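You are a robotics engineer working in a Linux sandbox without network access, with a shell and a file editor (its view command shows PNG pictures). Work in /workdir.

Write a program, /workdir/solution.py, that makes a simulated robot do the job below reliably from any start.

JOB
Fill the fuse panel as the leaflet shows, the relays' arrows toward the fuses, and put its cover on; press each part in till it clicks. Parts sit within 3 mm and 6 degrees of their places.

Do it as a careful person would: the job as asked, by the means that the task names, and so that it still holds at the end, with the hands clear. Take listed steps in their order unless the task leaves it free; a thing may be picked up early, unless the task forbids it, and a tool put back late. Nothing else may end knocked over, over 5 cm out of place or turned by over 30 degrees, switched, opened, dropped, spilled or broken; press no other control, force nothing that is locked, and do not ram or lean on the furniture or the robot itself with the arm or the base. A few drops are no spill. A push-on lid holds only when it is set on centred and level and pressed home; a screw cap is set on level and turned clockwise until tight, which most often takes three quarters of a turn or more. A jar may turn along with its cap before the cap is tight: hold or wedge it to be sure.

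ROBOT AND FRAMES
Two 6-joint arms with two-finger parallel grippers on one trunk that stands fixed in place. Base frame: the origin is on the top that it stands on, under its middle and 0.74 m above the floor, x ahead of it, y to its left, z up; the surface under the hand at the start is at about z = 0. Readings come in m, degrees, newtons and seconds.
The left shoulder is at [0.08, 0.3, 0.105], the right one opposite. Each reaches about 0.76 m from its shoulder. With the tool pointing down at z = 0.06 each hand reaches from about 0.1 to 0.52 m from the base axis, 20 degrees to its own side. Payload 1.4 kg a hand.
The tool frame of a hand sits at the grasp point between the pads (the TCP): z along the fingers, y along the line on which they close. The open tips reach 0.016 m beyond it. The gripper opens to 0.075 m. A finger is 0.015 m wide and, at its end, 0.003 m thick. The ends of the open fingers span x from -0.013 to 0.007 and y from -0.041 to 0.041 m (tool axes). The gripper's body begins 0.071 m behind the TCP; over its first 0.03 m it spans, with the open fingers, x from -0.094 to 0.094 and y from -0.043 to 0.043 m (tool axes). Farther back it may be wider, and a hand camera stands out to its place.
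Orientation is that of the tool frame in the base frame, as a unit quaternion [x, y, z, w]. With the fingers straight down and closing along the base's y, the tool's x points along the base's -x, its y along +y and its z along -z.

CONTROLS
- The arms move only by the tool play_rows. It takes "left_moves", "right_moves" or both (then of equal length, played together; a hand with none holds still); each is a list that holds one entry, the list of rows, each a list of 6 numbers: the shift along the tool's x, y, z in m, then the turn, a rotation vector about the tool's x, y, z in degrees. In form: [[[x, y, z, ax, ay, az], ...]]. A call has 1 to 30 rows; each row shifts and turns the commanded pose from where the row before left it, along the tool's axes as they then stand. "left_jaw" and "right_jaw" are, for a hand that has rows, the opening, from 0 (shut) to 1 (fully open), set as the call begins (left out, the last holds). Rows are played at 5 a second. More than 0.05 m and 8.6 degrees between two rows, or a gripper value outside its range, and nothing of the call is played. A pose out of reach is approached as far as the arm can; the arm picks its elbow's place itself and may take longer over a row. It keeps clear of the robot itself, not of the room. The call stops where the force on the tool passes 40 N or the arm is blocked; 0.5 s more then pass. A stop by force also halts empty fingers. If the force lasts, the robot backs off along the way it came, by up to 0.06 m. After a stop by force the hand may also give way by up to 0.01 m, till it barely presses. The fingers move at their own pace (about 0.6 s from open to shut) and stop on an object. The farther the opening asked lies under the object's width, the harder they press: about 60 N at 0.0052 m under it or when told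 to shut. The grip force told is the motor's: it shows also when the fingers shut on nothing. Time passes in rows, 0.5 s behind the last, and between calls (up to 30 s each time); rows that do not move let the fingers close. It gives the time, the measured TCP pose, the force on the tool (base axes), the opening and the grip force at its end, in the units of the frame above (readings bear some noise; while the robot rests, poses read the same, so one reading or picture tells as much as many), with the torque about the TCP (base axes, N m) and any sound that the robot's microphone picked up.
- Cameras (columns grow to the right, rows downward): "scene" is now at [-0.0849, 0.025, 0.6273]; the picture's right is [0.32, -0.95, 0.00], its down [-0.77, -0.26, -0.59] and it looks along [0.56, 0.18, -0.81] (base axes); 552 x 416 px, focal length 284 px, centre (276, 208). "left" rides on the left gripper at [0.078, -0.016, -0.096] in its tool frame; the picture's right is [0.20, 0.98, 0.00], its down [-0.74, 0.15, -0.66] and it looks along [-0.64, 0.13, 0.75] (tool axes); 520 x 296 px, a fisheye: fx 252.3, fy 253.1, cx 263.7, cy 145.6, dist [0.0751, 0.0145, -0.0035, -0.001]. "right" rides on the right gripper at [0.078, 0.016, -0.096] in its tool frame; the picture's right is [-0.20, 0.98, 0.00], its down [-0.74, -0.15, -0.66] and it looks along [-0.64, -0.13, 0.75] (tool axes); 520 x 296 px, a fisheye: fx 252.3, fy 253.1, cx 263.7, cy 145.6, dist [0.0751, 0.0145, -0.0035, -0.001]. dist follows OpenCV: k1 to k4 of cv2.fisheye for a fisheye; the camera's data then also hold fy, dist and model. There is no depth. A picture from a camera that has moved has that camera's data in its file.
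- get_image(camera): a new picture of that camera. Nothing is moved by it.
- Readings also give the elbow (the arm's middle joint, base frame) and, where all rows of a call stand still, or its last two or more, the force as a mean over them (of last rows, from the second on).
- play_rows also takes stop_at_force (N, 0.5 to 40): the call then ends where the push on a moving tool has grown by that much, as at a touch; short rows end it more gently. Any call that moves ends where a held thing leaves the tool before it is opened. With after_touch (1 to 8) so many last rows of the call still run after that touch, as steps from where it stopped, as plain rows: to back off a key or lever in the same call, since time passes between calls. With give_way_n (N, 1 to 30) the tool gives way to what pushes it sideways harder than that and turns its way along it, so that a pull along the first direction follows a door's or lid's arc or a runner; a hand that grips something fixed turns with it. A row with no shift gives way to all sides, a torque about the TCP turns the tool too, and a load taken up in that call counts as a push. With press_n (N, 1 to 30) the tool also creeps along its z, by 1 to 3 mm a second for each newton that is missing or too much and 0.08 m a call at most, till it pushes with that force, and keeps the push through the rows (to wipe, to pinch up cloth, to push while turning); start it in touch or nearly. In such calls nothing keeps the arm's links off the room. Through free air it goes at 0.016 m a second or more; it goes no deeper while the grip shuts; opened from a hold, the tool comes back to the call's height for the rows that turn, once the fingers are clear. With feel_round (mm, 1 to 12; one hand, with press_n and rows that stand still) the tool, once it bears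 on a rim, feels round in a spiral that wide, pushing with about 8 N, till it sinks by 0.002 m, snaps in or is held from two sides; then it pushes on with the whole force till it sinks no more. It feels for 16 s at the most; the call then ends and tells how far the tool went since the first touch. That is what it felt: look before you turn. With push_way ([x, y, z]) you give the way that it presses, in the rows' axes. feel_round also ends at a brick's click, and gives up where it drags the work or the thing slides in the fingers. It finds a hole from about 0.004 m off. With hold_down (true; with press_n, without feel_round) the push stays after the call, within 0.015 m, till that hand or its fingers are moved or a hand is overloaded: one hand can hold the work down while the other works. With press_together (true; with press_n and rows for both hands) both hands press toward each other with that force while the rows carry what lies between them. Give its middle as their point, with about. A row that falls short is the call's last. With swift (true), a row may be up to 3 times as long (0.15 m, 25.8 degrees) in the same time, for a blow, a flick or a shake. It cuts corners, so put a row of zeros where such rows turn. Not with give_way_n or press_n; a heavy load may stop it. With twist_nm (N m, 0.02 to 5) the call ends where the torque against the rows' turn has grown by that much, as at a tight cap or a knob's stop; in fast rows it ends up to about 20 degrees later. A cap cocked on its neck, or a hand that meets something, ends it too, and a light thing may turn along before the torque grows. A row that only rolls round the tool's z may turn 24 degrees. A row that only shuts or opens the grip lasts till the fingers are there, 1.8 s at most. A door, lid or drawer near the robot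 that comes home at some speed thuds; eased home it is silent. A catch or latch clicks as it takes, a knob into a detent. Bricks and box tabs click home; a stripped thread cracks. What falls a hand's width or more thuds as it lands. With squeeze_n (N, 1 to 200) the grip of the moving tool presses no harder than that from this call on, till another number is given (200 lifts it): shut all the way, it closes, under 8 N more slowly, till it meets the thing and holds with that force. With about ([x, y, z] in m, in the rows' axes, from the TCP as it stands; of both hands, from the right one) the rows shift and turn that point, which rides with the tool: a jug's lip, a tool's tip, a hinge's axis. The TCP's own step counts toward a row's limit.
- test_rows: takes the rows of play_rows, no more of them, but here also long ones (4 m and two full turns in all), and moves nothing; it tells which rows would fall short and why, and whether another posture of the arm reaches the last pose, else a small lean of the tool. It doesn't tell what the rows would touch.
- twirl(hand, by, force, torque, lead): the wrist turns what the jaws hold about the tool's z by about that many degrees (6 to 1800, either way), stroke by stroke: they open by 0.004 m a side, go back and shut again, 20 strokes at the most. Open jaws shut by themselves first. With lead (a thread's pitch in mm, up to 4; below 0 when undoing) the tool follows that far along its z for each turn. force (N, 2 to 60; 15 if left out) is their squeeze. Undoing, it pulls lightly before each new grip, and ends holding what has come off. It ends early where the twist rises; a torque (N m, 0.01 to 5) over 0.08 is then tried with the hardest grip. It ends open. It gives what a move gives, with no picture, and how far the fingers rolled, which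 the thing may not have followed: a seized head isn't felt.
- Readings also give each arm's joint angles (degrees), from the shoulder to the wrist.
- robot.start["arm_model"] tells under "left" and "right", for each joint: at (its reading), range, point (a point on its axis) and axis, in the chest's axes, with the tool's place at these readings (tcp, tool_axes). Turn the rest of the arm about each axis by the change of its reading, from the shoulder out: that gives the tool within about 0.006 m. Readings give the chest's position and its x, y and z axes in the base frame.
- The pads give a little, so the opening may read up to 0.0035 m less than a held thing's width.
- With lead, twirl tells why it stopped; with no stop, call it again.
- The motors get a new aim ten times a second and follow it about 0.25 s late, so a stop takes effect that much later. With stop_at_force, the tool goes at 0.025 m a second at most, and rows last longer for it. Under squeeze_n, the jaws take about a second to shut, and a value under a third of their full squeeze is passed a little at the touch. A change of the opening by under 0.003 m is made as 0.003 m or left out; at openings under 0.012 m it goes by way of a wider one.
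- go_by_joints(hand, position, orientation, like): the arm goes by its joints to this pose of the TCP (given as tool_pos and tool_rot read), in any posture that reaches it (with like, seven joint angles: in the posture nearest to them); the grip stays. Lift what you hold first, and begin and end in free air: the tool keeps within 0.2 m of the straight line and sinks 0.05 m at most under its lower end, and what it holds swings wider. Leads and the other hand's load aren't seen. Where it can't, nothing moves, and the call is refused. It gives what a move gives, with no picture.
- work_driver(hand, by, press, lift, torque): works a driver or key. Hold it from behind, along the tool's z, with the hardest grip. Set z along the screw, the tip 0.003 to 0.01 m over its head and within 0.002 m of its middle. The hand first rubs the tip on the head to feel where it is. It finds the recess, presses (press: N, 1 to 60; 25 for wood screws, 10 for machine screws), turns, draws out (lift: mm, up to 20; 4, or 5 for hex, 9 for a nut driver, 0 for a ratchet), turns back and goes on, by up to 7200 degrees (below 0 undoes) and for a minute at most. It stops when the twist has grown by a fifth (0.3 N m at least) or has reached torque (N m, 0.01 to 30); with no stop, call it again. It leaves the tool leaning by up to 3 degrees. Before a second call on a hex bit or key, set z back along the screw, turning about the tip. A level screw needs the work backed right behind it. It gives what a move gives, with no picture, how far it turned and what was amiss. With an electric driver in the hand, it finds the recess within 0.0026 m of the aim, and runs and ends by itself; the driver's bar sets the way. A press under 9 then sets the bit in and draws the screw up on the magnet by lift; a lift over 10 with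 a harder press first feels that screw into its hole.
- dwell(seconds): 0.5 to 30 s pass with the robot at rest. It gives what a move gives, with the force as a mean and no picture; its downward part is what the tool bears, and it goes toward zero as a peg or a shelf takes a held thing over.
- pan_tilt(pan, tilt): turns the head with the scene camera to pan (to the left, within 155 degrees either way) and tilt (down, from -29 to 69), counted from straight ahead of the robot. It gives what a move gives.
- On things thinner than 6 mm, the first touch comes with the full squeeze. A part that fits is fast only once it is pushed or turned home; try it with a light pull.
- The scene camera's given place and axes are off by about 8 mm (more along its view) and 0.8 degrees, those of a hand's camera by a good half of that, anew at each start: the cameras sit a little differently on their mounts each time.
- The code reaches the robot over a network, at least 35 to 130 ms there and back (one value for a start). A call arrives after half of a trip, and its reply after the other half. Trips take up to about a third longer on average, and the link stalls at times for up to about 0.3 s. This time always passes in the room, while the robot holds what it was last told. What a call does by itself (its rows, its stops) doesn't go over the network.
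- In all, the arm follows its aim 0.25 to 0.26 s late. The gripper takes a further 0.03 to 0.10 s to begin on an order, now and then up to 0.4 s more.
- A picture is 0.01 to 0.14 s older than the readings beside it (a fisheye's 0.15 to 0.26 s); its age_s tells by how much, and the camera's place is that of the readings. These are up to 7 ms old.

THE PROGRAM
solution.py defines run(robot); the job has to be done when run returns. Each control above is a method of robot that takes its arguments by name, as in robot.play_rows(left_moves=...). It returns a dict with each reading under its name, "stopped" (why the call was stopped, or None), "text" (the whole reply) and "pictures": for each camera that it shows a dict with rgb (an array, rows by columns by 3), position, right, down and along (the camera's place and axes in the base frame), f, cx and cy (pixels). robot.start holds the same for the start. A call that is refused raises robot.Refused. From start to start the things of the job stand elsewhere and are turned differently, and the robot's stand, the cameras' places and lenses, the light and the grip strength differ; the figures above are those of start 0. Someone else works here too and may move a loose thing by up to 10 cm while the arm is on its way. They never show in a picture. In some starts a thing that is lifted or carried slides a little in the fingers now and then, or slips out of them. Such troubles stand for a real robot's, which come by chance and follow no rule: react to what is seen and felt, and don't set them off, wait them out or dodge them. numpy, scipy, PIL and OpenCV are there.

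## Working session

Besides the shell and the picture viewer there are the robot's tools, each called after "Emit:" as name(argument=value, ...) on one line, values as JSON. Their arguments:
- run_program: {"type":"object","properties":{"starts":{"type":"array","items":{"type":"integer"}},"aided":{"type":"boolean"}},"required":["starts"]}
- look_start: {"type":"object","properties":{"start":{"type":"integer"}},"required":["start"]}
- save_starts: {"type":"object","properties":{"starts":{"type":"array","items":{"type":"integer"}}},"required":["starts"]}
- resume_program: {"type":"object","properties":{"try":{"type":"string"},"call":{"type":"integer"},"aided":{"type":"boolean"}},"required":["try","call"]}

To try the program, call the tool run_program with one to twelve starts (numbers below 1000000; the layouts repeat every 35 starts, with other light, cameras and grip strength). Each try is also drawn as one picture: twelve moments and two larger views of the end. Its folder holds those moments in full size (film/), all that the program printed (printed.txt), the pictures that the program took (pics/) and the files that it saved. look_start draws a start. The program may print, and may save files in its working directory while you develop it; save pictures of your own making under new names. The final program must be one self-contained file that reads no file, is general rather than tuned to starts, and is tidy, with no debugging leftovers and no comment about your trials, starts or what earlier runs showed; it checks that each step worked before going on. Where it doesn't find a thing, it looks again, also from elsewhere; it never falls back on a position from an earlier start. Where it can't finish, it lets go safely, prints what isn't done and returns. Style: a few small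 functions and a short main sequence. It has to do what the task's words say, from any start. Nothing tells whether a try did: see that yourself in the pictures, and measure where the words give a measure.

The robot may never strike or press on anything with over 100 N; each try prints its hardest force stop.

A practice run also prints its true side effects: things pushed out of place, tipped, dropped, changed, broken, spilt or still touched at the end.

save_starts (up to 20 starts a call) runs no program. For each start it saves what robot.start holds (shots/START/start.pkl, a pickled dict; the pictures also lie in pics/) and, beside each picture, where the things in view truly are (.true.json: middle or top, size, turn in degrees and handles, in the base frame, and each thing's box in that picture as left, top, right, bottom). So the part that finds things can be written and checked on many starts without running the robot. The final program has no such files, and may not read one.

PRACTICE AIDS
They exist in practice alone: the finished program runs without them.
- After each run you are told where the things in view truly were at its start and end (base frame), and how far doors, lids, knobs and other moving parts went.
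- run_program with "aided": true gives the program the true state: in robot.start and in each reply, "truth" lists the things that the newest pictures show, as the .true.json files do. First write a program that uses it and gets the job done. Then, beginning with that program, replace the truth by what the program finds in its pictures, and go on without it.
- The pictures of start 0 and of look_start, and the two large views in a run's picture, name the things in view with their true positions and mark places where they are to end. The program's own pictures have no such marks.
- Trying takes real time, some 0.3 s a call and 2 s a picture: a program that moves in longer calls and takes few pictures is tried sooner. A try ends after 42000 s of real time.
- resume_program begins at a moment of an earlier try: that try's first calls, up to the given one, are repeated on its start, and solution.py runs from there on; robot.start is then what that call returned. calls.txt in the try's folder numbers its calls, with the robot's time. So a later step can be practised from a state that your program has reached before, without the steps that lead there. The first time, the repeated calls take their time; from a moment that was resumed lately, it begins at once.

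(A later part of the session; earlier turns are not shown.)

```bash
cd /workdir && ls . src dev && wc -l src/*.py dev/*.py && cat src/10_geom.py src/20_cam.py src/30_panel.py
```

```text
.:
__pycache__
build.py
cal0.pkl
cal1.pkl
cal2.pkl
core.py
crop.py
dev
kin.py
lib.py
mont.py
obs.pk
ov.py
pan0.py
pan1.py
pan2.py
pan3.py
pan4.py
panels.pkl
pics
runs
shots
show.py
solution.py
src
start0
sv.py
t1.py
t10.py
t11.py
t12.py
t2.py
t3.py
t4.py
t5.py
t6.py
t7.py
t8.py
t9.py
v
vis.py

dev:
common.py
e1.py
e2.py
e2b.py
e3.py
e4.py
e5.py
e6.py
e7.py
e8.py
hooks.py

src:
10_geom.py
20_cam.py
30_panel.py
35_parts.py
40_arm.py
50_room.py
  111 src/10_geom.py
   62 src/20_cam.py
  111 src/30_panel.py
  161 src/35_parts.py
  199 src/40_arm.py
  223 src/50_room.py
   29 dev/common.py
   27 dev/e1.py
   32 dev/e2.py
   33 dev/e2b.py
   25 dev/e3.py
   18 dev/e4.py
   20 dev/e5.py
   32 dev/e6.py
   20 dev/e7.py
    7 dev/e8.py
   41 dev/hooks.py
 1151 total
"""Fill the fuse panel as the leaflet shows and put its cover on."""
import itertools
from dataclasses import dataclass

import cv2
import numpy as np
from scipy.spatial.transform import Rotation

MM = 0.001
DEG = np.pi / 180
X, Y, Z = np.eye(3)


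class Trouble(Exception):
    """A step did not work out; the message says which."""


# ---------------------------------------------------------------- poses and boxes

def turn(axis, angle):
    """Rotation matrices about a fixed unit axis."""
    k = np.cross(np.eye(3), axis)
    angle = np.asarray(angle, float)[..., None, None]
    return np.eye(3) + np.sin(angle) * k + (1 - np.cos(angle)) * (k @ k)


def pose(position=(0, 0, 0), axes=np.eye(3)):
    position, axes = np.asarray(position, float), np.asarray(axes, float)
    out = np.zeros(np.broadcast_shapes(position.shape[:-1], axes.shape[:-2]) + (4, 4))
    out[..., :3, :3], out[..., :3, 3], out[..., 3, 3] = axes, position, 1
    return out


def spin(axis, angle):
    return pose(axes=turn(axis, angle))


def twist(step):
    """The pose of a shift and a rotation vector, given as six numbers."""
    step = np.asarray(step, float)
    axes = Rotation.from_rotvec(step[..., 3:].reshape(-1, 3)).as_matrix()
    return pose(step[..., :3], axes.reshape(step.shape[:-1] + (3, 3)))


def untwist(frame):
    turns = Rotation.from_matrix(frame[..., :3, :3].reshape(-1, 3, 3)).as_rotvec()
    return np.concatenate([frame[..., :3, 3], turns.reshape(frame.shape[:-2] + (3,))], -1)


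def inv(frame):
    axes = np.swapaxes(frame[..., :3, :3], -1, -2)
    return pose(-(axes @ frame[..., :3, 3:])[..., 0], axes)


def place(frame, points):
    """Points (n, 3) given in one or many frames, as seen from outside."""
    return np.asarray(points, float) @ np.swapaxes(frame[..., :3, :3], -1, -2) + frame[..., None, :3, 3]


def norm(vectors):
    return np.linalg.norm(vectors, axis=-1)


def unit(vectors):
    vectors = np.asarray(vectors, float)
    return vectors / (norm(vectors)[..., None] + 1e-12)


def wrap(angle):
    return (angle + np.pi) % (2 * np.pi) - np.pi


def heading(vector):
    return np.arctan2(vector[..., 1], vector[..., 0])


def grid(*ranges):
    return np.stack(np.meshgrid(*ranges, indexing='ij'), -1).reshape(-1, len(ranges)).astype(float)


@dataclass
class Box:
    frame: np.ndarray
    half: np.ndarray

    @staticmethod
    def spanning(xs, ys, zs):
        """The box between these limits, given in millimetres."""
        limits = np.array([xs, ys, zs], float) * MM
        return Box(pose(limits.mean(1)), np.ptp(limits, axis=1) / 2)

    def at(self, frame):
        return Box(frame @ self.frame, self.half)

    def corners(self):
        return place(self.frame, grid(*[(-1, 1)] * 3) * self.half)

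    def distance(self, points):
        out = np.abs((points - self.frame[:3, 3]) @ self.frame[:3, :3]) - self.half
        return norm(np.maximum(out, 0)) + np.minimum(out.max(-1), 0)


def fit(residuals, guess, steps, rounds=6):
    """Gauss-Newton; residuals maps many parameter vectors at once to rows of errors."""
    guess = np.array(guess, float)
    for _ in range(rounds):
        errors = residuals(guess + np.r_[[np.zeros(len(guess))], np.diag(steps)])
        weight = (1 + (errors[0] / 2) ** 2) ** -0.5
        slopes = (errors[1:] - errors[0]).T * weight[:, None]
        guess -= np.linalg.lstsq(slopes, errors[0] * weight, rcond=None)[0] * steps
    return guess


# ---------------------------------------------------------------- pictures

class View:
    """A picture together with the best known pose of its camera."""

    def __init__(self, picture, frame=None):
        self.rgb = np.asarray(picture['rgb'], np.float32)
        self.focal = np.array([picture['f'], picture.get('fy', picture['f'])])
        self.centre = np.array([picture['cx'], picture['cy']])
        self.dist = picture.get('dist')
        if frame is None:
            axes = np.array([picture['right'], picture['down'], picture['along']]).T
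            frame = pose(picture['position'], Rotation.from_matrix(axes).as_matrix())
        self.frame = frame

    def stretch(self, angle):
        return 1 + angle ** 2 * np.polyval(self.dist[::-1], angle ** 2)

    def project(self, local):
        if self.dist is None:
            return local[..., :2] / np.maximum(local[..., 2:], 1e-3) * self.focal + self.centre
        radius = norm(local[..., :2])[..., None] + 1e-12
        angle = np.minimum(np.arctan2(radius, local[..., 2:]), 1.5)
        return local[..., :2] / radius * angle * self.stretch(angle) * self.focal + self.centre

    def pixels(self, points):
        return self.project((points - self.frame[:3, 3]) @ self.frame[:3, :3])

    def rays(self, pixels):
        flat = (np.asarray(pixels, float) - self.centre) / self.focal
        depth = np.ones(flat.shape[:-1] + (1,))
        if self.dist is not None:
            angle = bent = norm(flat)[..., None] + 1e-12
            for _ in range(10):
                angle = bent / self.stretch(angle)
            flat, depth = flat / bent * np.sin(angle), np.cos(angle)
        return unit(np.concatenate([flat, depth], -1)) @ self.frame[:3, :3].T

    def on_level(self, pixels, height):
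        rays = self.rays(pixels)
        return self.frame[:3, 3] + rays * (height - self.frame[2, 3]) / np.minimum(rays[..., 2:], -1e-3)

    def shows(self, pixels, margin=0):
        return ((pixels >= margin) & (pixels <= np.array(self.rgb.shape[1::-1]) - 1 - margin)).all(-1)

    def flatten(self, image, frame, half, step):
        """The plane z = 0 of a frame as a map: rows run along its x, columns along its y."""
        xs, ys = (np.arange(-round(h / step), round(h / step) + 1) * step for h in half)
        spots = self.pixels(place(frame, grid(xs, ys, [0]))).reshape(len(xs), len(ys), 2)
        return cv2.remap(image, spots.astype(np.float32), None, cv2.INTER_CUBIC)


def peak(scores):
    """The best score of a match and its offset from the middle, in fractions of cells."""
    cell = np.array(np.unravel_index(scores.argmax(), scores.shape))
    if (cell == 0).any() or (cell == np.array(scores.shape) - 1).any():
        return 0, np.zeros(2)
    i, j = cell
    fine = [(a - c) / (2 * (a - 2 * b + c) - 1e-9) for a, b, c in (scores[i - 1:i + 2, j], scores[i, j - 1:j + 2])]
    return scores[i, j], cell + fine - (np.array(scores.shape) - 1) / 2


# ---------------------------------------------------------------- the panel

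PANEL_TOP = 40 * MM
# The leaflet's rows in the order of its steps, each from left to right.
RELAY_ROW = ['grey', 'white', 'grey', 'grey', 'white']
FUSE_ROWS = [['red', 'green', 'yellow', 'blue', 'orange', 'green'],
             ['yellow', 'blue', 'red', 'yellow', 'orange', 'green']]
RATING = {'grey': 40, 'white': 20, 'yellow': 20, 'green': 30, 'orange': 40, 'red': 50, 'blue': 60}
LABEL_STEP = 0.25 * MM


@dataclass
class Socket:
    colour: str
    mouth: np.ndarray
    label: np.ndarray


# The panel's frame lies in the middle of its top, with x toward the relays and y to the left.
SOCKETS = [Socket(colour, np.array([x, pitch * ((len(row) - 1) / 2 - i), 0]) * MM,
                  np.array([x - 23, pitch * ((len(row) - 1) / 2 - i), 0]) * MM)
           for row, x, pitch in zip([RELAY_ROW] + FUSE_ROWS, (52, 0, -52), (42, 30, 30))
           for i, colour in enumerate(row)]
LABELS = np.array([socket.label for socket in SOCKETS])


def label_print(rating):
    """The rating as it is printed before a socket, in the layout of View.flatten."""
    sheet = np.zeros((49, 105), np.float32)
    for sign, (left, right) in zip(f'{rating}A', ((12, 35), (37, 60), (62, 93))):
        glyph = cv2.putText(np.zeros((240, 240), np.uint8), sign, (40, 200), cv2.FONT_HERSHEY_SIMPLEX, 7, 255, 36)
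        x, y, width, height = cv2.boundingRect(glyph)
        sheet[8:41, left:right] = cv2.resize(glyph[y:y + height, x:x + width], (right - left, 33), interpolation=cv2.INTER_AREA)
    return cv2.GaussianBlur(sheet, (0, 0), 2.2)[::-1, ::-1].copy()


PRINTS = [label_print(RATING[socket.colour]) for socket in SOCKETS]


def label_contrast(view, frame, half, step):
    """A map of the panel's plane in which only small light marks on dark ground stand out."""
    light = view.flatten(view.rgb[..., :2].mean(-1), frame, half, step)
    size = int(13 * MM / step) | 1
    ground = cv2.morphologyEx(light, cv2.MORPH_OPEN, np.ones((size, size)))
    return np.clip((light - ground) / (ground + 25) - 0.2, 0, 1.5) * (ground < 110)


def match_labels(view, frame, reach, yaws, scales=(1,)):
    """Search the plane around a frame for the pattern of all labels; gives score, frame and scale."""
    step, half = 2 * MM, np.array([96, 116]) * MM
    marks = label_contrast(view, frame, half + reach, step).astype(np.float32)
    cells = grid(*[np.arange(-round(h / step), round(h / step) + 1) * step for h in half], [0])
    best = (-1, frame, 1)
    for yaw, scale in itertools.product(yaws, scales):
        away = np.abs((cells @ turn(Z, yaw) / scale)[:, None] - LABELS)
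        pattern = ((away[..., 0] < 4.5 * MM) & (away[..., 1] < 10 * MM)).any(1).astype(np.float32)
        pattern = cv2.GaussianBlur(pattern.reshape(-1, 2 * round(half[1] / step) + 1), (0, 0), 1)
        score, shift = peak(cv2.matchTemplate(marks + np.float32(1e-3) * np.sin(np.arange(marks.shape[1], dtype=np.float32)),
                                              pattern, cv2.TM_CCOEFF_NORMED))
        if score > best[0]:
            best = (score, frame @ pose([*shift * step, 0], turn(Z, yaw)), scale)
    return best


def read_labels(view, panel, reach, least):
    """The labels that are recognised near their expected places, and their pixels."""
    light, found, spots = view.rgb[..., :2].mean(-1), [], []
    for i, (label, sheet) in enumerate(zip(LABELS, PRINTS)):
        frame = panel @ pose(label)
        if view.shows(view.pixels(place(frame, grid((-5, 5), (-11, 11), [0]) * MM))).all():
            patch = view.flatten(light, frame, np.array(sheet.shape) // 2 * LABEL_STEP + reach, LABEL_STEP)
            score, shift = peak(cv2.matchTemplate(patch, sheet, cv2.TM_CCOEFF_NORMED))
            if score > least:
                found.append(i)
                spots.append(view.pixels(place(frame, [[*shift * LABEL_STEP, 0]]))[0])
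    return np.array(found, int), np.array(spots)


def fit_labels(view, panel):
    """Correct the view's pose by the labels; gives how many of them agree with it."""
    for reach, least in ((8 * MM, 0.66), (4 * MM, 0.7), (2 * MM, 0.8)):
        found, spots = read_labels(view, panel, reach, least)
        if len(found) < 4:
            return 0
        points, start = place(panel, LABELS[found]), view.frame

        def misses(steps):
            errors = view.project(place(inv(start @ twist(steps)), points)) - spots
            return np.concatenate([errors.reshape(len(steps), -1) / 0.2, steps / np.repeat([6 * MM, 2 * DEG], 3)], 1)

        view.frame = start @ twist(fit(misses, np.zeros(6), np.full(6, 1e-5), 10))
    good = found[norm(view.pixels(points) - spots) < 0.6]
    return len(good) if len(good) >= max(5, 0.7 * len(found)) and np.ptp(LABELS[good, 0]) > 0 else 0


def sight_panel(view, panel, rough):
    """Place a view by the panel's labels, and tell whether that worked. A rough pose is searched more widely."""
    guesses = [view.frame]
    if rough:
        _, seen, scale = match_labels(view, panel, 50 * MM, np.arange(-6, 7, 2) * DEG, (0.88, 0.94, 1, 1.06, 1.12))
        local = inv(seen) @ view.frame
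        guesses += [panel @ pose(local[:3, 3] / scale + row * 52 * MM * X, local[:3, :3]) for row in (0, -1, 1)]
    best, most = view.frame, 11 if rough else 0
    for view.frame in guesses:
        count = fit_labels(view, panel)
        if count > most:
            best, most = view.frame, count
    view.frame = best
    return best is not guesses[0]
```

```bash
cd /workdir && cat src/35_parts.py src/40_arm.py
```

```text
# ---------------------------------------------------------------- the parts and how they look

TABLE_TONE = np.array([1.085, 1, 0.83])
TONES = {'red': (1.17, 0.24, 0.22), 'orange': (1.39, 0.7, 0.24), 'yellow': (1.4, 1.17, 0.22),
         'green': (0.27, 0.91, 0.48), 'blue': (0.26, 0.54, 1.13)}


class Shape:
    """Boxes, the first of them the body, with points on their edges and on the body's faces."""

    def __init__(self, boxes):
        self.boxes = boxes
        self.half = boxes[0].half
        self.length = max(box.corners()[:, 2].max() for box in boxes)
        edges, faces = [], []
        for box, (i, j, k), (u, v) in itertools.product(boxes, ((0, 1, 2), (1, 2, 0), (2, 0, 1)), grid((-1, 1), (-1, 1))):
            along, first, second = np.eye(3)[[i, j, k]] * [[1], [u], [v]]
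            count = min(round(box.half[i] / (1.8 * MM)), 12)
            for share in (np.arange(count) + 0.5) / max(count, 1) * 2 - 1:
                spot = box.frame[:3, 3] + (share * along + first + second) * box.half
                edges.append((spot, along, first, second, [box is boxes[0]] * 3))
            if box is boxes[0]:
                faces += [(box.frame[:3, 3] + (side * along + 0.6 * (first + second)) * box.half, side * along) for side in (-1, 1)]
        self.edges, self.faces = np.swapaxes(np.array(edges, float), 0, 1), np.swapaxes(np.array(faces), 0, 1)


# A part's frame lies in the middle of its head, with z toward the blades. A relay's arrow points along x.
FUSE = Shape([Box.spanning((-4.45, 4.45), (-14.6, 14.6), (0, 21.6))]
             + [Box.spanning((-0.4, 0.4), (y - 4, y + 4), (21.6, 34.3)) for y in (-8.1, 8.1)])
RELAY = Shape([Box.spanning((-14, 14), (-14, 14), (0, 26)), Box.spanning((-9.4, -8.6), (-3.2, 3.2), (26, 38))]
              + [Box.spanning((x - 3.2, x + 3.2), (y - 0.4, y + 0.4), (26, 38)) for x, y in ((0, -9), (0, 9), (8, 0))])


@dataclass(eq=False)
class Thing:
    colour: str
    frame: np.ndarray

    @property
    def shape(self):
        return RELAY if self.colour in RELAY_ROW else FUSE

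    @property
    def boxes(self):
        return self.shape.boxes

    @property
    def middle(self):
        return place(self.frame, [self.boxes[0].frame[:3, 3]])[0]


def entry(box, origins, rays):
    """How far each ray runs before it enters the box, in units of its own length; infinite if it misses."""
    starts, steps = (origins - box.frame[:3, 3]) @ box.frame[:3, :3], rays @ box.frame[:3, :3] + 1e-12
    near = ((-np.sign(steps) * box.half - starts) / steps).max(-1)
    far = ((np.sign(steps) * box.half - starts) / steps).min(-1)
    return np.where((far > near) & (near > 0), near, np.inf)


def sample(image, pixels):
    flat = pixels.reshape(-1, pixels.shape[-2], 2).astype(np.float32)
    return cv2.remap(image, flat, None, cv2.INTER_LINEAR).reshape(pixels.shape[:-1] + image.shape[2:])


def ramp(values, low, high):
    return np.clip((values - low) / (high - low), 0, 1)


def table_colour(view):
    """The colour of the bare table in a view, or None if too little of it shows."""
    pixels = view.pixels(grid(np.arange(0, 0.55, 0.008), np.arange(-0.6, 0.6, 0.008), [0]))
    colours = sample(view.rgb, pixels[None])[0]
    red, green, blue = np.log(colours + 1).T
    colours = colours[(np.abs(red - green - 0.13) < 0.11) & (np.abs(blue - green + 0.26) < 0.13) & (green > 4) & (red < 5.5)]
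    return np.median(colours[colours[:, 1] >= np.median(colours[:, 1])], 0) if len(colours) > 60 else None


def depth_map(view, boxes):
    """For each pixel, how far away the nearest of these boxes is."""
    height, width = view.rgb.shape[:2]
    eye, rays = view.frame[:3, 3], view.rays(grid(range(0, height, 2), range(0, width, 2))[:, ::-1] + 0.5)
    depth = np.full(len(rays), 9, np.float32)
    for box in boxes:
        middle = box.frame[:3, 3] - eye
        spare = middle @ middle - box.half @ box.half
        near = rays @ middle > (np.sqrt(spare) if spare > 0 else -9)
        depth[near] = np.minimum(depth[near], entry(box, eye, rays[near]))
    return depth.reshape(height // 2, -1).repeat(2, 0).repeat(2, 1)


class Evidence:
    """What a view tells about things: its edges, its colours, and what hides them."""

    def __init__(self, view, screens=()):
        self.view, self.eye = view, view.frame[:3, 3]
        tones = np.log(cv2.GaussianBlur(view.rgb, (0, 0), 0.7) + 15)
        dx, dy = (cv2.Sobel(tones, cv2.CV_32F, *order, scale=1 / 8) for order in ((1, 0), (0, 1)))
        dx, dy = (np.dstack([d.mean(-1), 2 * (d - d.mean(-1, keepdims=True))]) for d in (dx, dy))
        self.slopes = np.dstack([(dx * dx - dy * dy).sum(-1), 2 * (dx * dy).sum(-1)])
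        self.veil = cv2.erode(depth_map(view, view.screens), np.ones((5, 5)))
        self.depth = np.minimum(self.veil, depth_map(view, screens))
        tones = np.float32(cv2.GaussianBlur(view.rgb, (0, 0), 0.8) / view.table * TABLE_TONE)
        self.light = tones.mean(-1)
        chroma = (tones - self.light[..., None]) / (self.light[..., None] + 0.03)
        hues = {name: chroma @ np.float32(unit(tone - np.mean(tone))) for name, tone in TONES.items()}
        strongest = np.max(list(hues.values()), 0)
        self.likeness = {name: ramp(hue, 0.3, 0.5) * (hue == strongest) for name, hue in hues.items()}
        warmth, pale = chroma @ np.float32(unit(TABLE_TONE - TABLE_TONE.mean())), 1 - ramp(strongest, 0.28, 0.4)
        self.bare = ramp(warmth, 0.08, 0.13) * pale * ramp(self.light, 0.15, 0.3)
        self.neutral = (1 - ramp(warmth, 0.06, 0.12)) * (1 - ramp(strongest, 0.15, 0.3))
        self.likeness['grey'] = self.likeness['white'] = self.neutral * ramp(self.light, 0.25, 0.5)

    def in_sight(self, points):
        pixels = self.view.pixels(points)
        return pixels, sample(self.depth, pixels.round()) > norm(points - self.eye) - 2 * MM

    def support(self, thing, frames):
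        """For each frame: how well the edges in sight are met, their weight, and the body's likeness in colour."""
        spots, along, first, second, body = thing.shape.edges
        toward = place(inv(frames), [self.eye]) - spots
        facing = [(toward * side).sum(-1) > 0 for side in (first, second)]
        weights = np.where(facing[0] ^ facing[1], 1, 0.5 * facing[0] * body[:, 0])
        weights *= (body[:, 0] > 0) | np.isinf(entry(thing.boxes[0], spots, toward))
        pixels, seen = self.in_sight(place(frames, spots))
        run = self.view.pixels(place(frames, spots + along * MM)) - pixels
        weights *= seen * np.minimum(norm(run), 2) / 2
        (u, v), slopes = np.moveaxis(unit(run), -1, 0), sample(self.slopes, pixels)
        strength = np.sqrt(np.maximum(slopes[..., 0] * (v * v - u * u) - slopes[..., 1] * 2 * u * v, 0))
        met = strength / (strength + 0.05) + 0.5 * np.minimum(strength, 0.5)
        spots, outward = thing.shape.faces
        pixels, seen = self.in_sight(place(frames, spots))
        share = seen * np.maximum((unit(place(inv(frames), [self.eye]) - spots) * outward).sum(-1), 0)
        return (met * weights).sum(-1), weights.sum(-1), (sample(self.likeness[thing.colour], pixels) * share).sum(-1) / (share.sum(-1) + 0.1)


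def agreement(evidence, thing, frames):
    """How well the thing in each of these frames explains the views."""
    total = 0
    for one in evidence:
        met, weight, likeness = one.support(thing, frames)
        total = total + met - 0.3 * weight + 0.25 * np.minimum(weight, 60) * (likeness - 0.5)
    return total


def refine(evidence, thing, frame, spread, axes=np.eye(3), rounds=14, count=200):
    """The best frame near the given one, and its score. The spread is in mm and degrees, along and about the axes."""
    random, middle = np.random.default_rng(0), pose(thing.boxes[0].frame[:3, 3], frame[:3, :3].T @ axes)
    free, spread = np.flatnonzero(spread), np.repeat([MM, DEG], 3) * spread
    mean, cloud = np.zeros(len(free)), np.eye(len(free))
    for _ in range(rounds):
        draws = mean + random.normal(0, 1, (count, len(free))) @ np.linalg.cholesky(cloud).T
        steps = np.zeros((count, 6))
        steps[:, free] = draws * spread[free]
        frames = frame @ middle @ twist(steps) @ inv(middle)
        scores = agreement(evidence, thing, frames) - 0.25 * (draws ** 2).sum(1)
        elite = draws[np.argsort(-scores)[:count // 10]]
        cloud = 0.25 * cloud + 0.75 * (elite - mean).T @ (elite - mean) / len(elite) + 1e-6 * np.eye(len(free))
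        mean = elite.mean(0)
    return frames[scores.argmax()], scores.max()


# ---------------------------------------------------------------- the arms

JOINT_AXES = (Z, Y, Y, Y, X, Z)
LINKS = np.array([[0, 0, 0], [20, 0, 105], [0, 0, 264], [245, 0, 60], [0, 0, -74], [0, 0, 0]]) * MM
FLANGE = pose([-44 * MM, 0, -166.3 * MM], np.diag([-1., 1, -1]))
JOINT_RANGE = np.array([[-145, -85, -85, -175, -85, -115], [145, 115, 83, -5, 85, 115]]) * DEG
FRICTION = np.array([0.3, 1.0, 0.8, 0.68, 0.67, 0.6]) * DEG
BACKLASH = np.array([0.16, 0.06, 0, 0.02, 0.08, 0.08]) * DEG
# What is to be learnt of an arm: joint offsets, sag, joint scale errors and the shift of its camera.
FLAW_GUESS = np.r_[np.zeros(6), np.array([0, 0.02, 0.2, 0.34, 0.3, 0.15]) * DEG, np.zeros(12)]
FLAW_SPREAD = np.r_[np.full(6, 1.6 * DEG), np.array([0.01, 0.04, 0.05, 0.08, 0.25, 0.15]) * DEG,
                    np.full(6, 0.004), np.array([3.5, 3.5, 7]) * MM, np.full(3, 0.4 * DEG)]
FULL_OPENING = 75 * MM
TIP = 16 * MM


class Arm:
    """One arm. Joint angles named q are true ones; read and aim are in the motors' own terms."""

    def __init__(self, robot, name):
        self.robot, self.name = robot, name
        self.side = 1 if name == 'left' else -1
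        self.base = np.array([0.06, 0.3 * self.side, 0])
        axes = np.array([[0.2 * self.side, 0.98, 0], [-0.74, 0.15 * self.side, -0.66], [-0.64, 0.13 * self.side, 0.75]])
        self.mount = pose([0.078, -0.016 * self.side, -0.096], Rotation.from_matrix(axes.T).as_matrix())
        self.flaws, self.sightings = FLAW_GUESS.copy(), []
        self.friction = FRICTION.copy()
        self.load, self.tables = None, []
        self.note(robot.start)
        self.aim, self.anchored = self.read, False

    def chain(self, q):
        """The frames of the six joints and of the tool."""
        frames = [pose(self.base)]
        for j, (link, axis) in enumerate(zip(LINKS, JOINT_AXES)):
            frames.append(frames[-1] @ pose(link, turn(axis, q[..., j])))
        return frames[1:] + [frames[-1] @ FLANGE]

    def tool_at(self, q):
        return self.chain(q)[-1]

    def solve(self, tool):
        """Joint angles for tool poses, and how far they stay from the joints' ends (below 0: out of reach)."""
        wrist = tool @ inv(FLANGE)
        spot = wrist[..., :3, 3] - self.base
        q1 = heading(spot)
        rest = turn(Z, -q1) @ wrist[..., :3, :3]
        pitch = wrap(np.arctan2(rest[..., 0, 2], rest[..., 2, 2]) + 0.5) - 0.5
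        q5 = -np.arcsin(np.clip(rest[..., 1, 2], -1, 1))
        q6 = np.arctan2(rest[..., 1, 0], rest[..., 1, 1])
        out = norm(spot[..., :2]) - LINKS[1, 0] - LINKS[4, 2] * np.sin(pitch)
        up = spot[..., 2] - LINKS[1, 2] - LINKS[4, 2] * np.cos(pitch)
        upper, fore = LINKS[2, 2], norm(LINKS[3])
        cosine = (out ** 2 + up ** 2 - upper ** 2 - fore ** 2) / (2 * upper * fore)
        bend = np.arccos(np.clip(cosine, -1, 1))
        q2 = np.arctan2(out, up) - np.arctan2(fore * np.sin(bend), upper + fore * np.cos(bend))
        q3 = bend - np.arctan2(LINKS[3, 0], LINKS[3, 2])
        q = np.stack([q1, q2, q3, pitch - q2 - q3, q5, q6], -1)
        room = np.minimum(q - JOINT_RANGE[0], JOINT_RANGE[1] - q).min(-1)
        return q, np.minimum(room, np.minimum(bend - 15 * DEG, (norm(spot[..., :2]) - 0.07) * 5))

    def weight_torques(self, q):
        frames = self.chain(q)
        masses = ((frames[2][..., :3, 3], 1.2, 2), (frames[3][..., :3, 3], 1.0, 3),
                  (place(frames[6], [[0, 0, -0.1]])[..., 0, :], 1.0, 6))
        return np.stack([sum(mass * (np.cross(spot - frames[j][..., :3, 3], -9.8 * Z) * (frames[j][..., :3, :3] @ axis)).sum(-1)
                             for spot, mass, borne_by in masses if j < borne_by)
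                         for j, axis in enumerate(JOINT_AXES)], -1)

    def misreading(self, q, way, flaws):
        """By how much the true joint angles exceed the read ones."""
        return (flaws[..., :6] + flaws[..., 6:12] * self.weight_torques(q)
                + flaws[..., 12:18] * (q - JOINT_RANGE.mean(0)) - BACKLASH * way)

    def camera_at(self, read, way, flaws):
        return self.tool_at(read + self.misreading(read, way, flaws)) @ self.mount @ twist(flaws[..., 18:])

    def as_read(self, q, way):
        return q - self.misreading(q - self.flaws[:6], way, self.flaws)

    @property
    def way(self):
        """The side on which each joint leans against its friction."""
        return np.tanh((self.aim - self.read) / 0.003)

    @property
    def q(self):
        return self.read + self.misreading(self.read, self.way, self.flaws)

    @property
    def tool(self):
        return self.tool_at(self.q)

    @property
    def eye(self):
        """The camera's pose in the tool frame."""
        return self.mount @ twist(self.flaws[18:])

    def note(self, reply):
        self.reply = reply
        axes = Rotation.from_quat(reply[self.name + '_tool_rot']).as_matrix()
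        self.read = self.solve(pose(reply[self.name + '_tool_pos'], axes))[0]
        self.opening = reply[self.name + '_opening']

    def look(self):
        view = View(self.robot.get_image(camera=self.name)['pictures'][self.name], self.tool @ self.eye)
        self.tables += [colour for colour in [table_colour(view)] if colour is not None]
        view.table = np.median(self.tables[-25:] or [150 * TABLE_TONE], 0)
        return view

    def anchor(self):
        """Make the commanded pose known, by a joint move to where the arm already is."""
        tool = self.tool_at(self.read)
        self.aim = self.read
        self.note(self.robot.go_by_joints(hand=self.name, position=tool[:3, 3].tolist(), like=self.reply[self.name + '_joint angles'],
                                          orientation=Rotation.from_matrix(tool[:3, :3]).as_quat().tolist()))
        self.anchored = True

    def rows(self, aims):
        tools = self.tool_at(aims)
        return untwist(inv(tools[:-1]) @ tools[1:]) / np.repeat([1, DEG], 3)

    def allowed(self, path):
        """Whether the robot itself finds these postures in reach and clear of its body."""
        aims = np.r_[[self.aim], self.as_read(path[np.unique(np.linspace(0, len(path) - 1, 30).round().astype(int))], 0)]
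        try:
            return 'fall short' not in self.robot.test_rows(**{self.name + '_moves': [self.rows(aims).tolist()]})['text']
        except self.robot.Refused:
            return False

    def send(self, aims, opening=None, **options):
        """Play the rows that lead the motors' aim through these joint angles."""
        aims = np.r_[[self.aim], aims]
        while True:
            rows = self.rows(aims)
            long = np.flatnonzero((norm(rows[:, :3]) > 0.049) | (norm(rows[:, 3:]) > 8.5))
            if not len(long):
                break
            aims = np.insert(aims, long + 1, (aims[long] + aims[long + 1]) / 2, axis=0)
        if opening is not None:
            options[self.name + '_jaw'] = float(np.clip(opening / FULL_OPENING, 0, 1))
        for first in range(0, len(rows), 30):
            self.note(self.robot.play_rows(**{self.name + '_moves': [rows[first:first + 30].tolist()]}, **options))
            self.aim = aims[min(first + 30, len(rows))]
            if self.reply['stopped'] or 'out of reach' in self.reply['text']:
                self.aim, self.anchored = self.read, False
                raise Trouble(f'the {self.name} arm was stopped: {self.reply["stopped"] or "out of reach"}')

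    def follow(self, path, opening=None):
        """Move through true joint angles, aiming past them by what friction holds back."""
        ways, way, last = [], np.sign(self.way), self.q
        for q in path:
            moves = np.abs(q - last) > 0.05 * DEG
            way, last = np.where(moves, np.sign(q - last), way), np.where(moves, q, last)
            ways.append(way)
        self.send(self.as_read(np.array(path), np.array(ways)) + self.friction * ways, opening)

    def line(self, goal, step=12 * MM, start=None):
        """Joint angles along the straight way to a tool pose."""
        start = self.tool if start is None else start
        change = untwist(inv(start) @ goal)
        count = int(max(norm(change[:3]) / step, norm(change[3:]) / (step * 3))) + 1
        q, room = self.solve(start @ twist(np.outer(np.arange(1, count + 1) / count, change)))
        if room.min() < -2 * DEG:
            raise Trouble(f'the {self.name} arm cannot reach along its way')
        return q

    def grip(self, opening, rows=3, **options):
        self.send([self.aim] * rows, opening, **options)


def glide(start, goal, pace=6 * DEG):
    """Joint angles along the straight way in joint space, slowing toward the end."""
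    count = int(np.abs(goal - start).max() / pace) + 1
    shares = np.r_[np.arange(1, count), count - 0.35, count] / count
    return start + np.outer(shares, goal - start)


def calibrate(arms, panel):
    """Fit the arms' flaws and the panel's place to all sightings of the panel."""
    corners = grid((-60, 40), (-70, 70), [0]) * MM

    def misses(trials):
        panels = pose(trials[:, :3], turn(Z, trials[:, 3]))[:, None]
        errors = [(trials[:, 2:3] - PANEL_TOP) / (0.3 * MM), (trials[:, :2] - panel[:2, 3]) / 0.05]
        for arm, flaws in zip(arms, np.split(trials[:, 4:], 2, axis=1)):
            errors.append((flaws - FLAW_GUESS) / FLAW_SPREAD)
            if arm.sightings:
                read, way, seen = (np.array(column) for column in zip(*arm.sightings))
                expected = inv(arm.camera_at(read, way, flaws[:, None])) @ panels
                errors.append((place(expected, corners) - place(seen, corners)).reshape(len(trials), -1) / (0.8 * MM))
        return np.concatenate(errors, 1)

    guess = np.r_[panel[:3, 3], heading(panel[:3, 0]), arms[0].flaws, arms[1].flaws]
    best = fit(misses, guess, np.full(len(guess), 1e-6), 8)
    arms[0].flaws, arms[1].flaws = np.split(best[4:], 2)
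    return pose(best[:3], turn(Z, best[3]))
```

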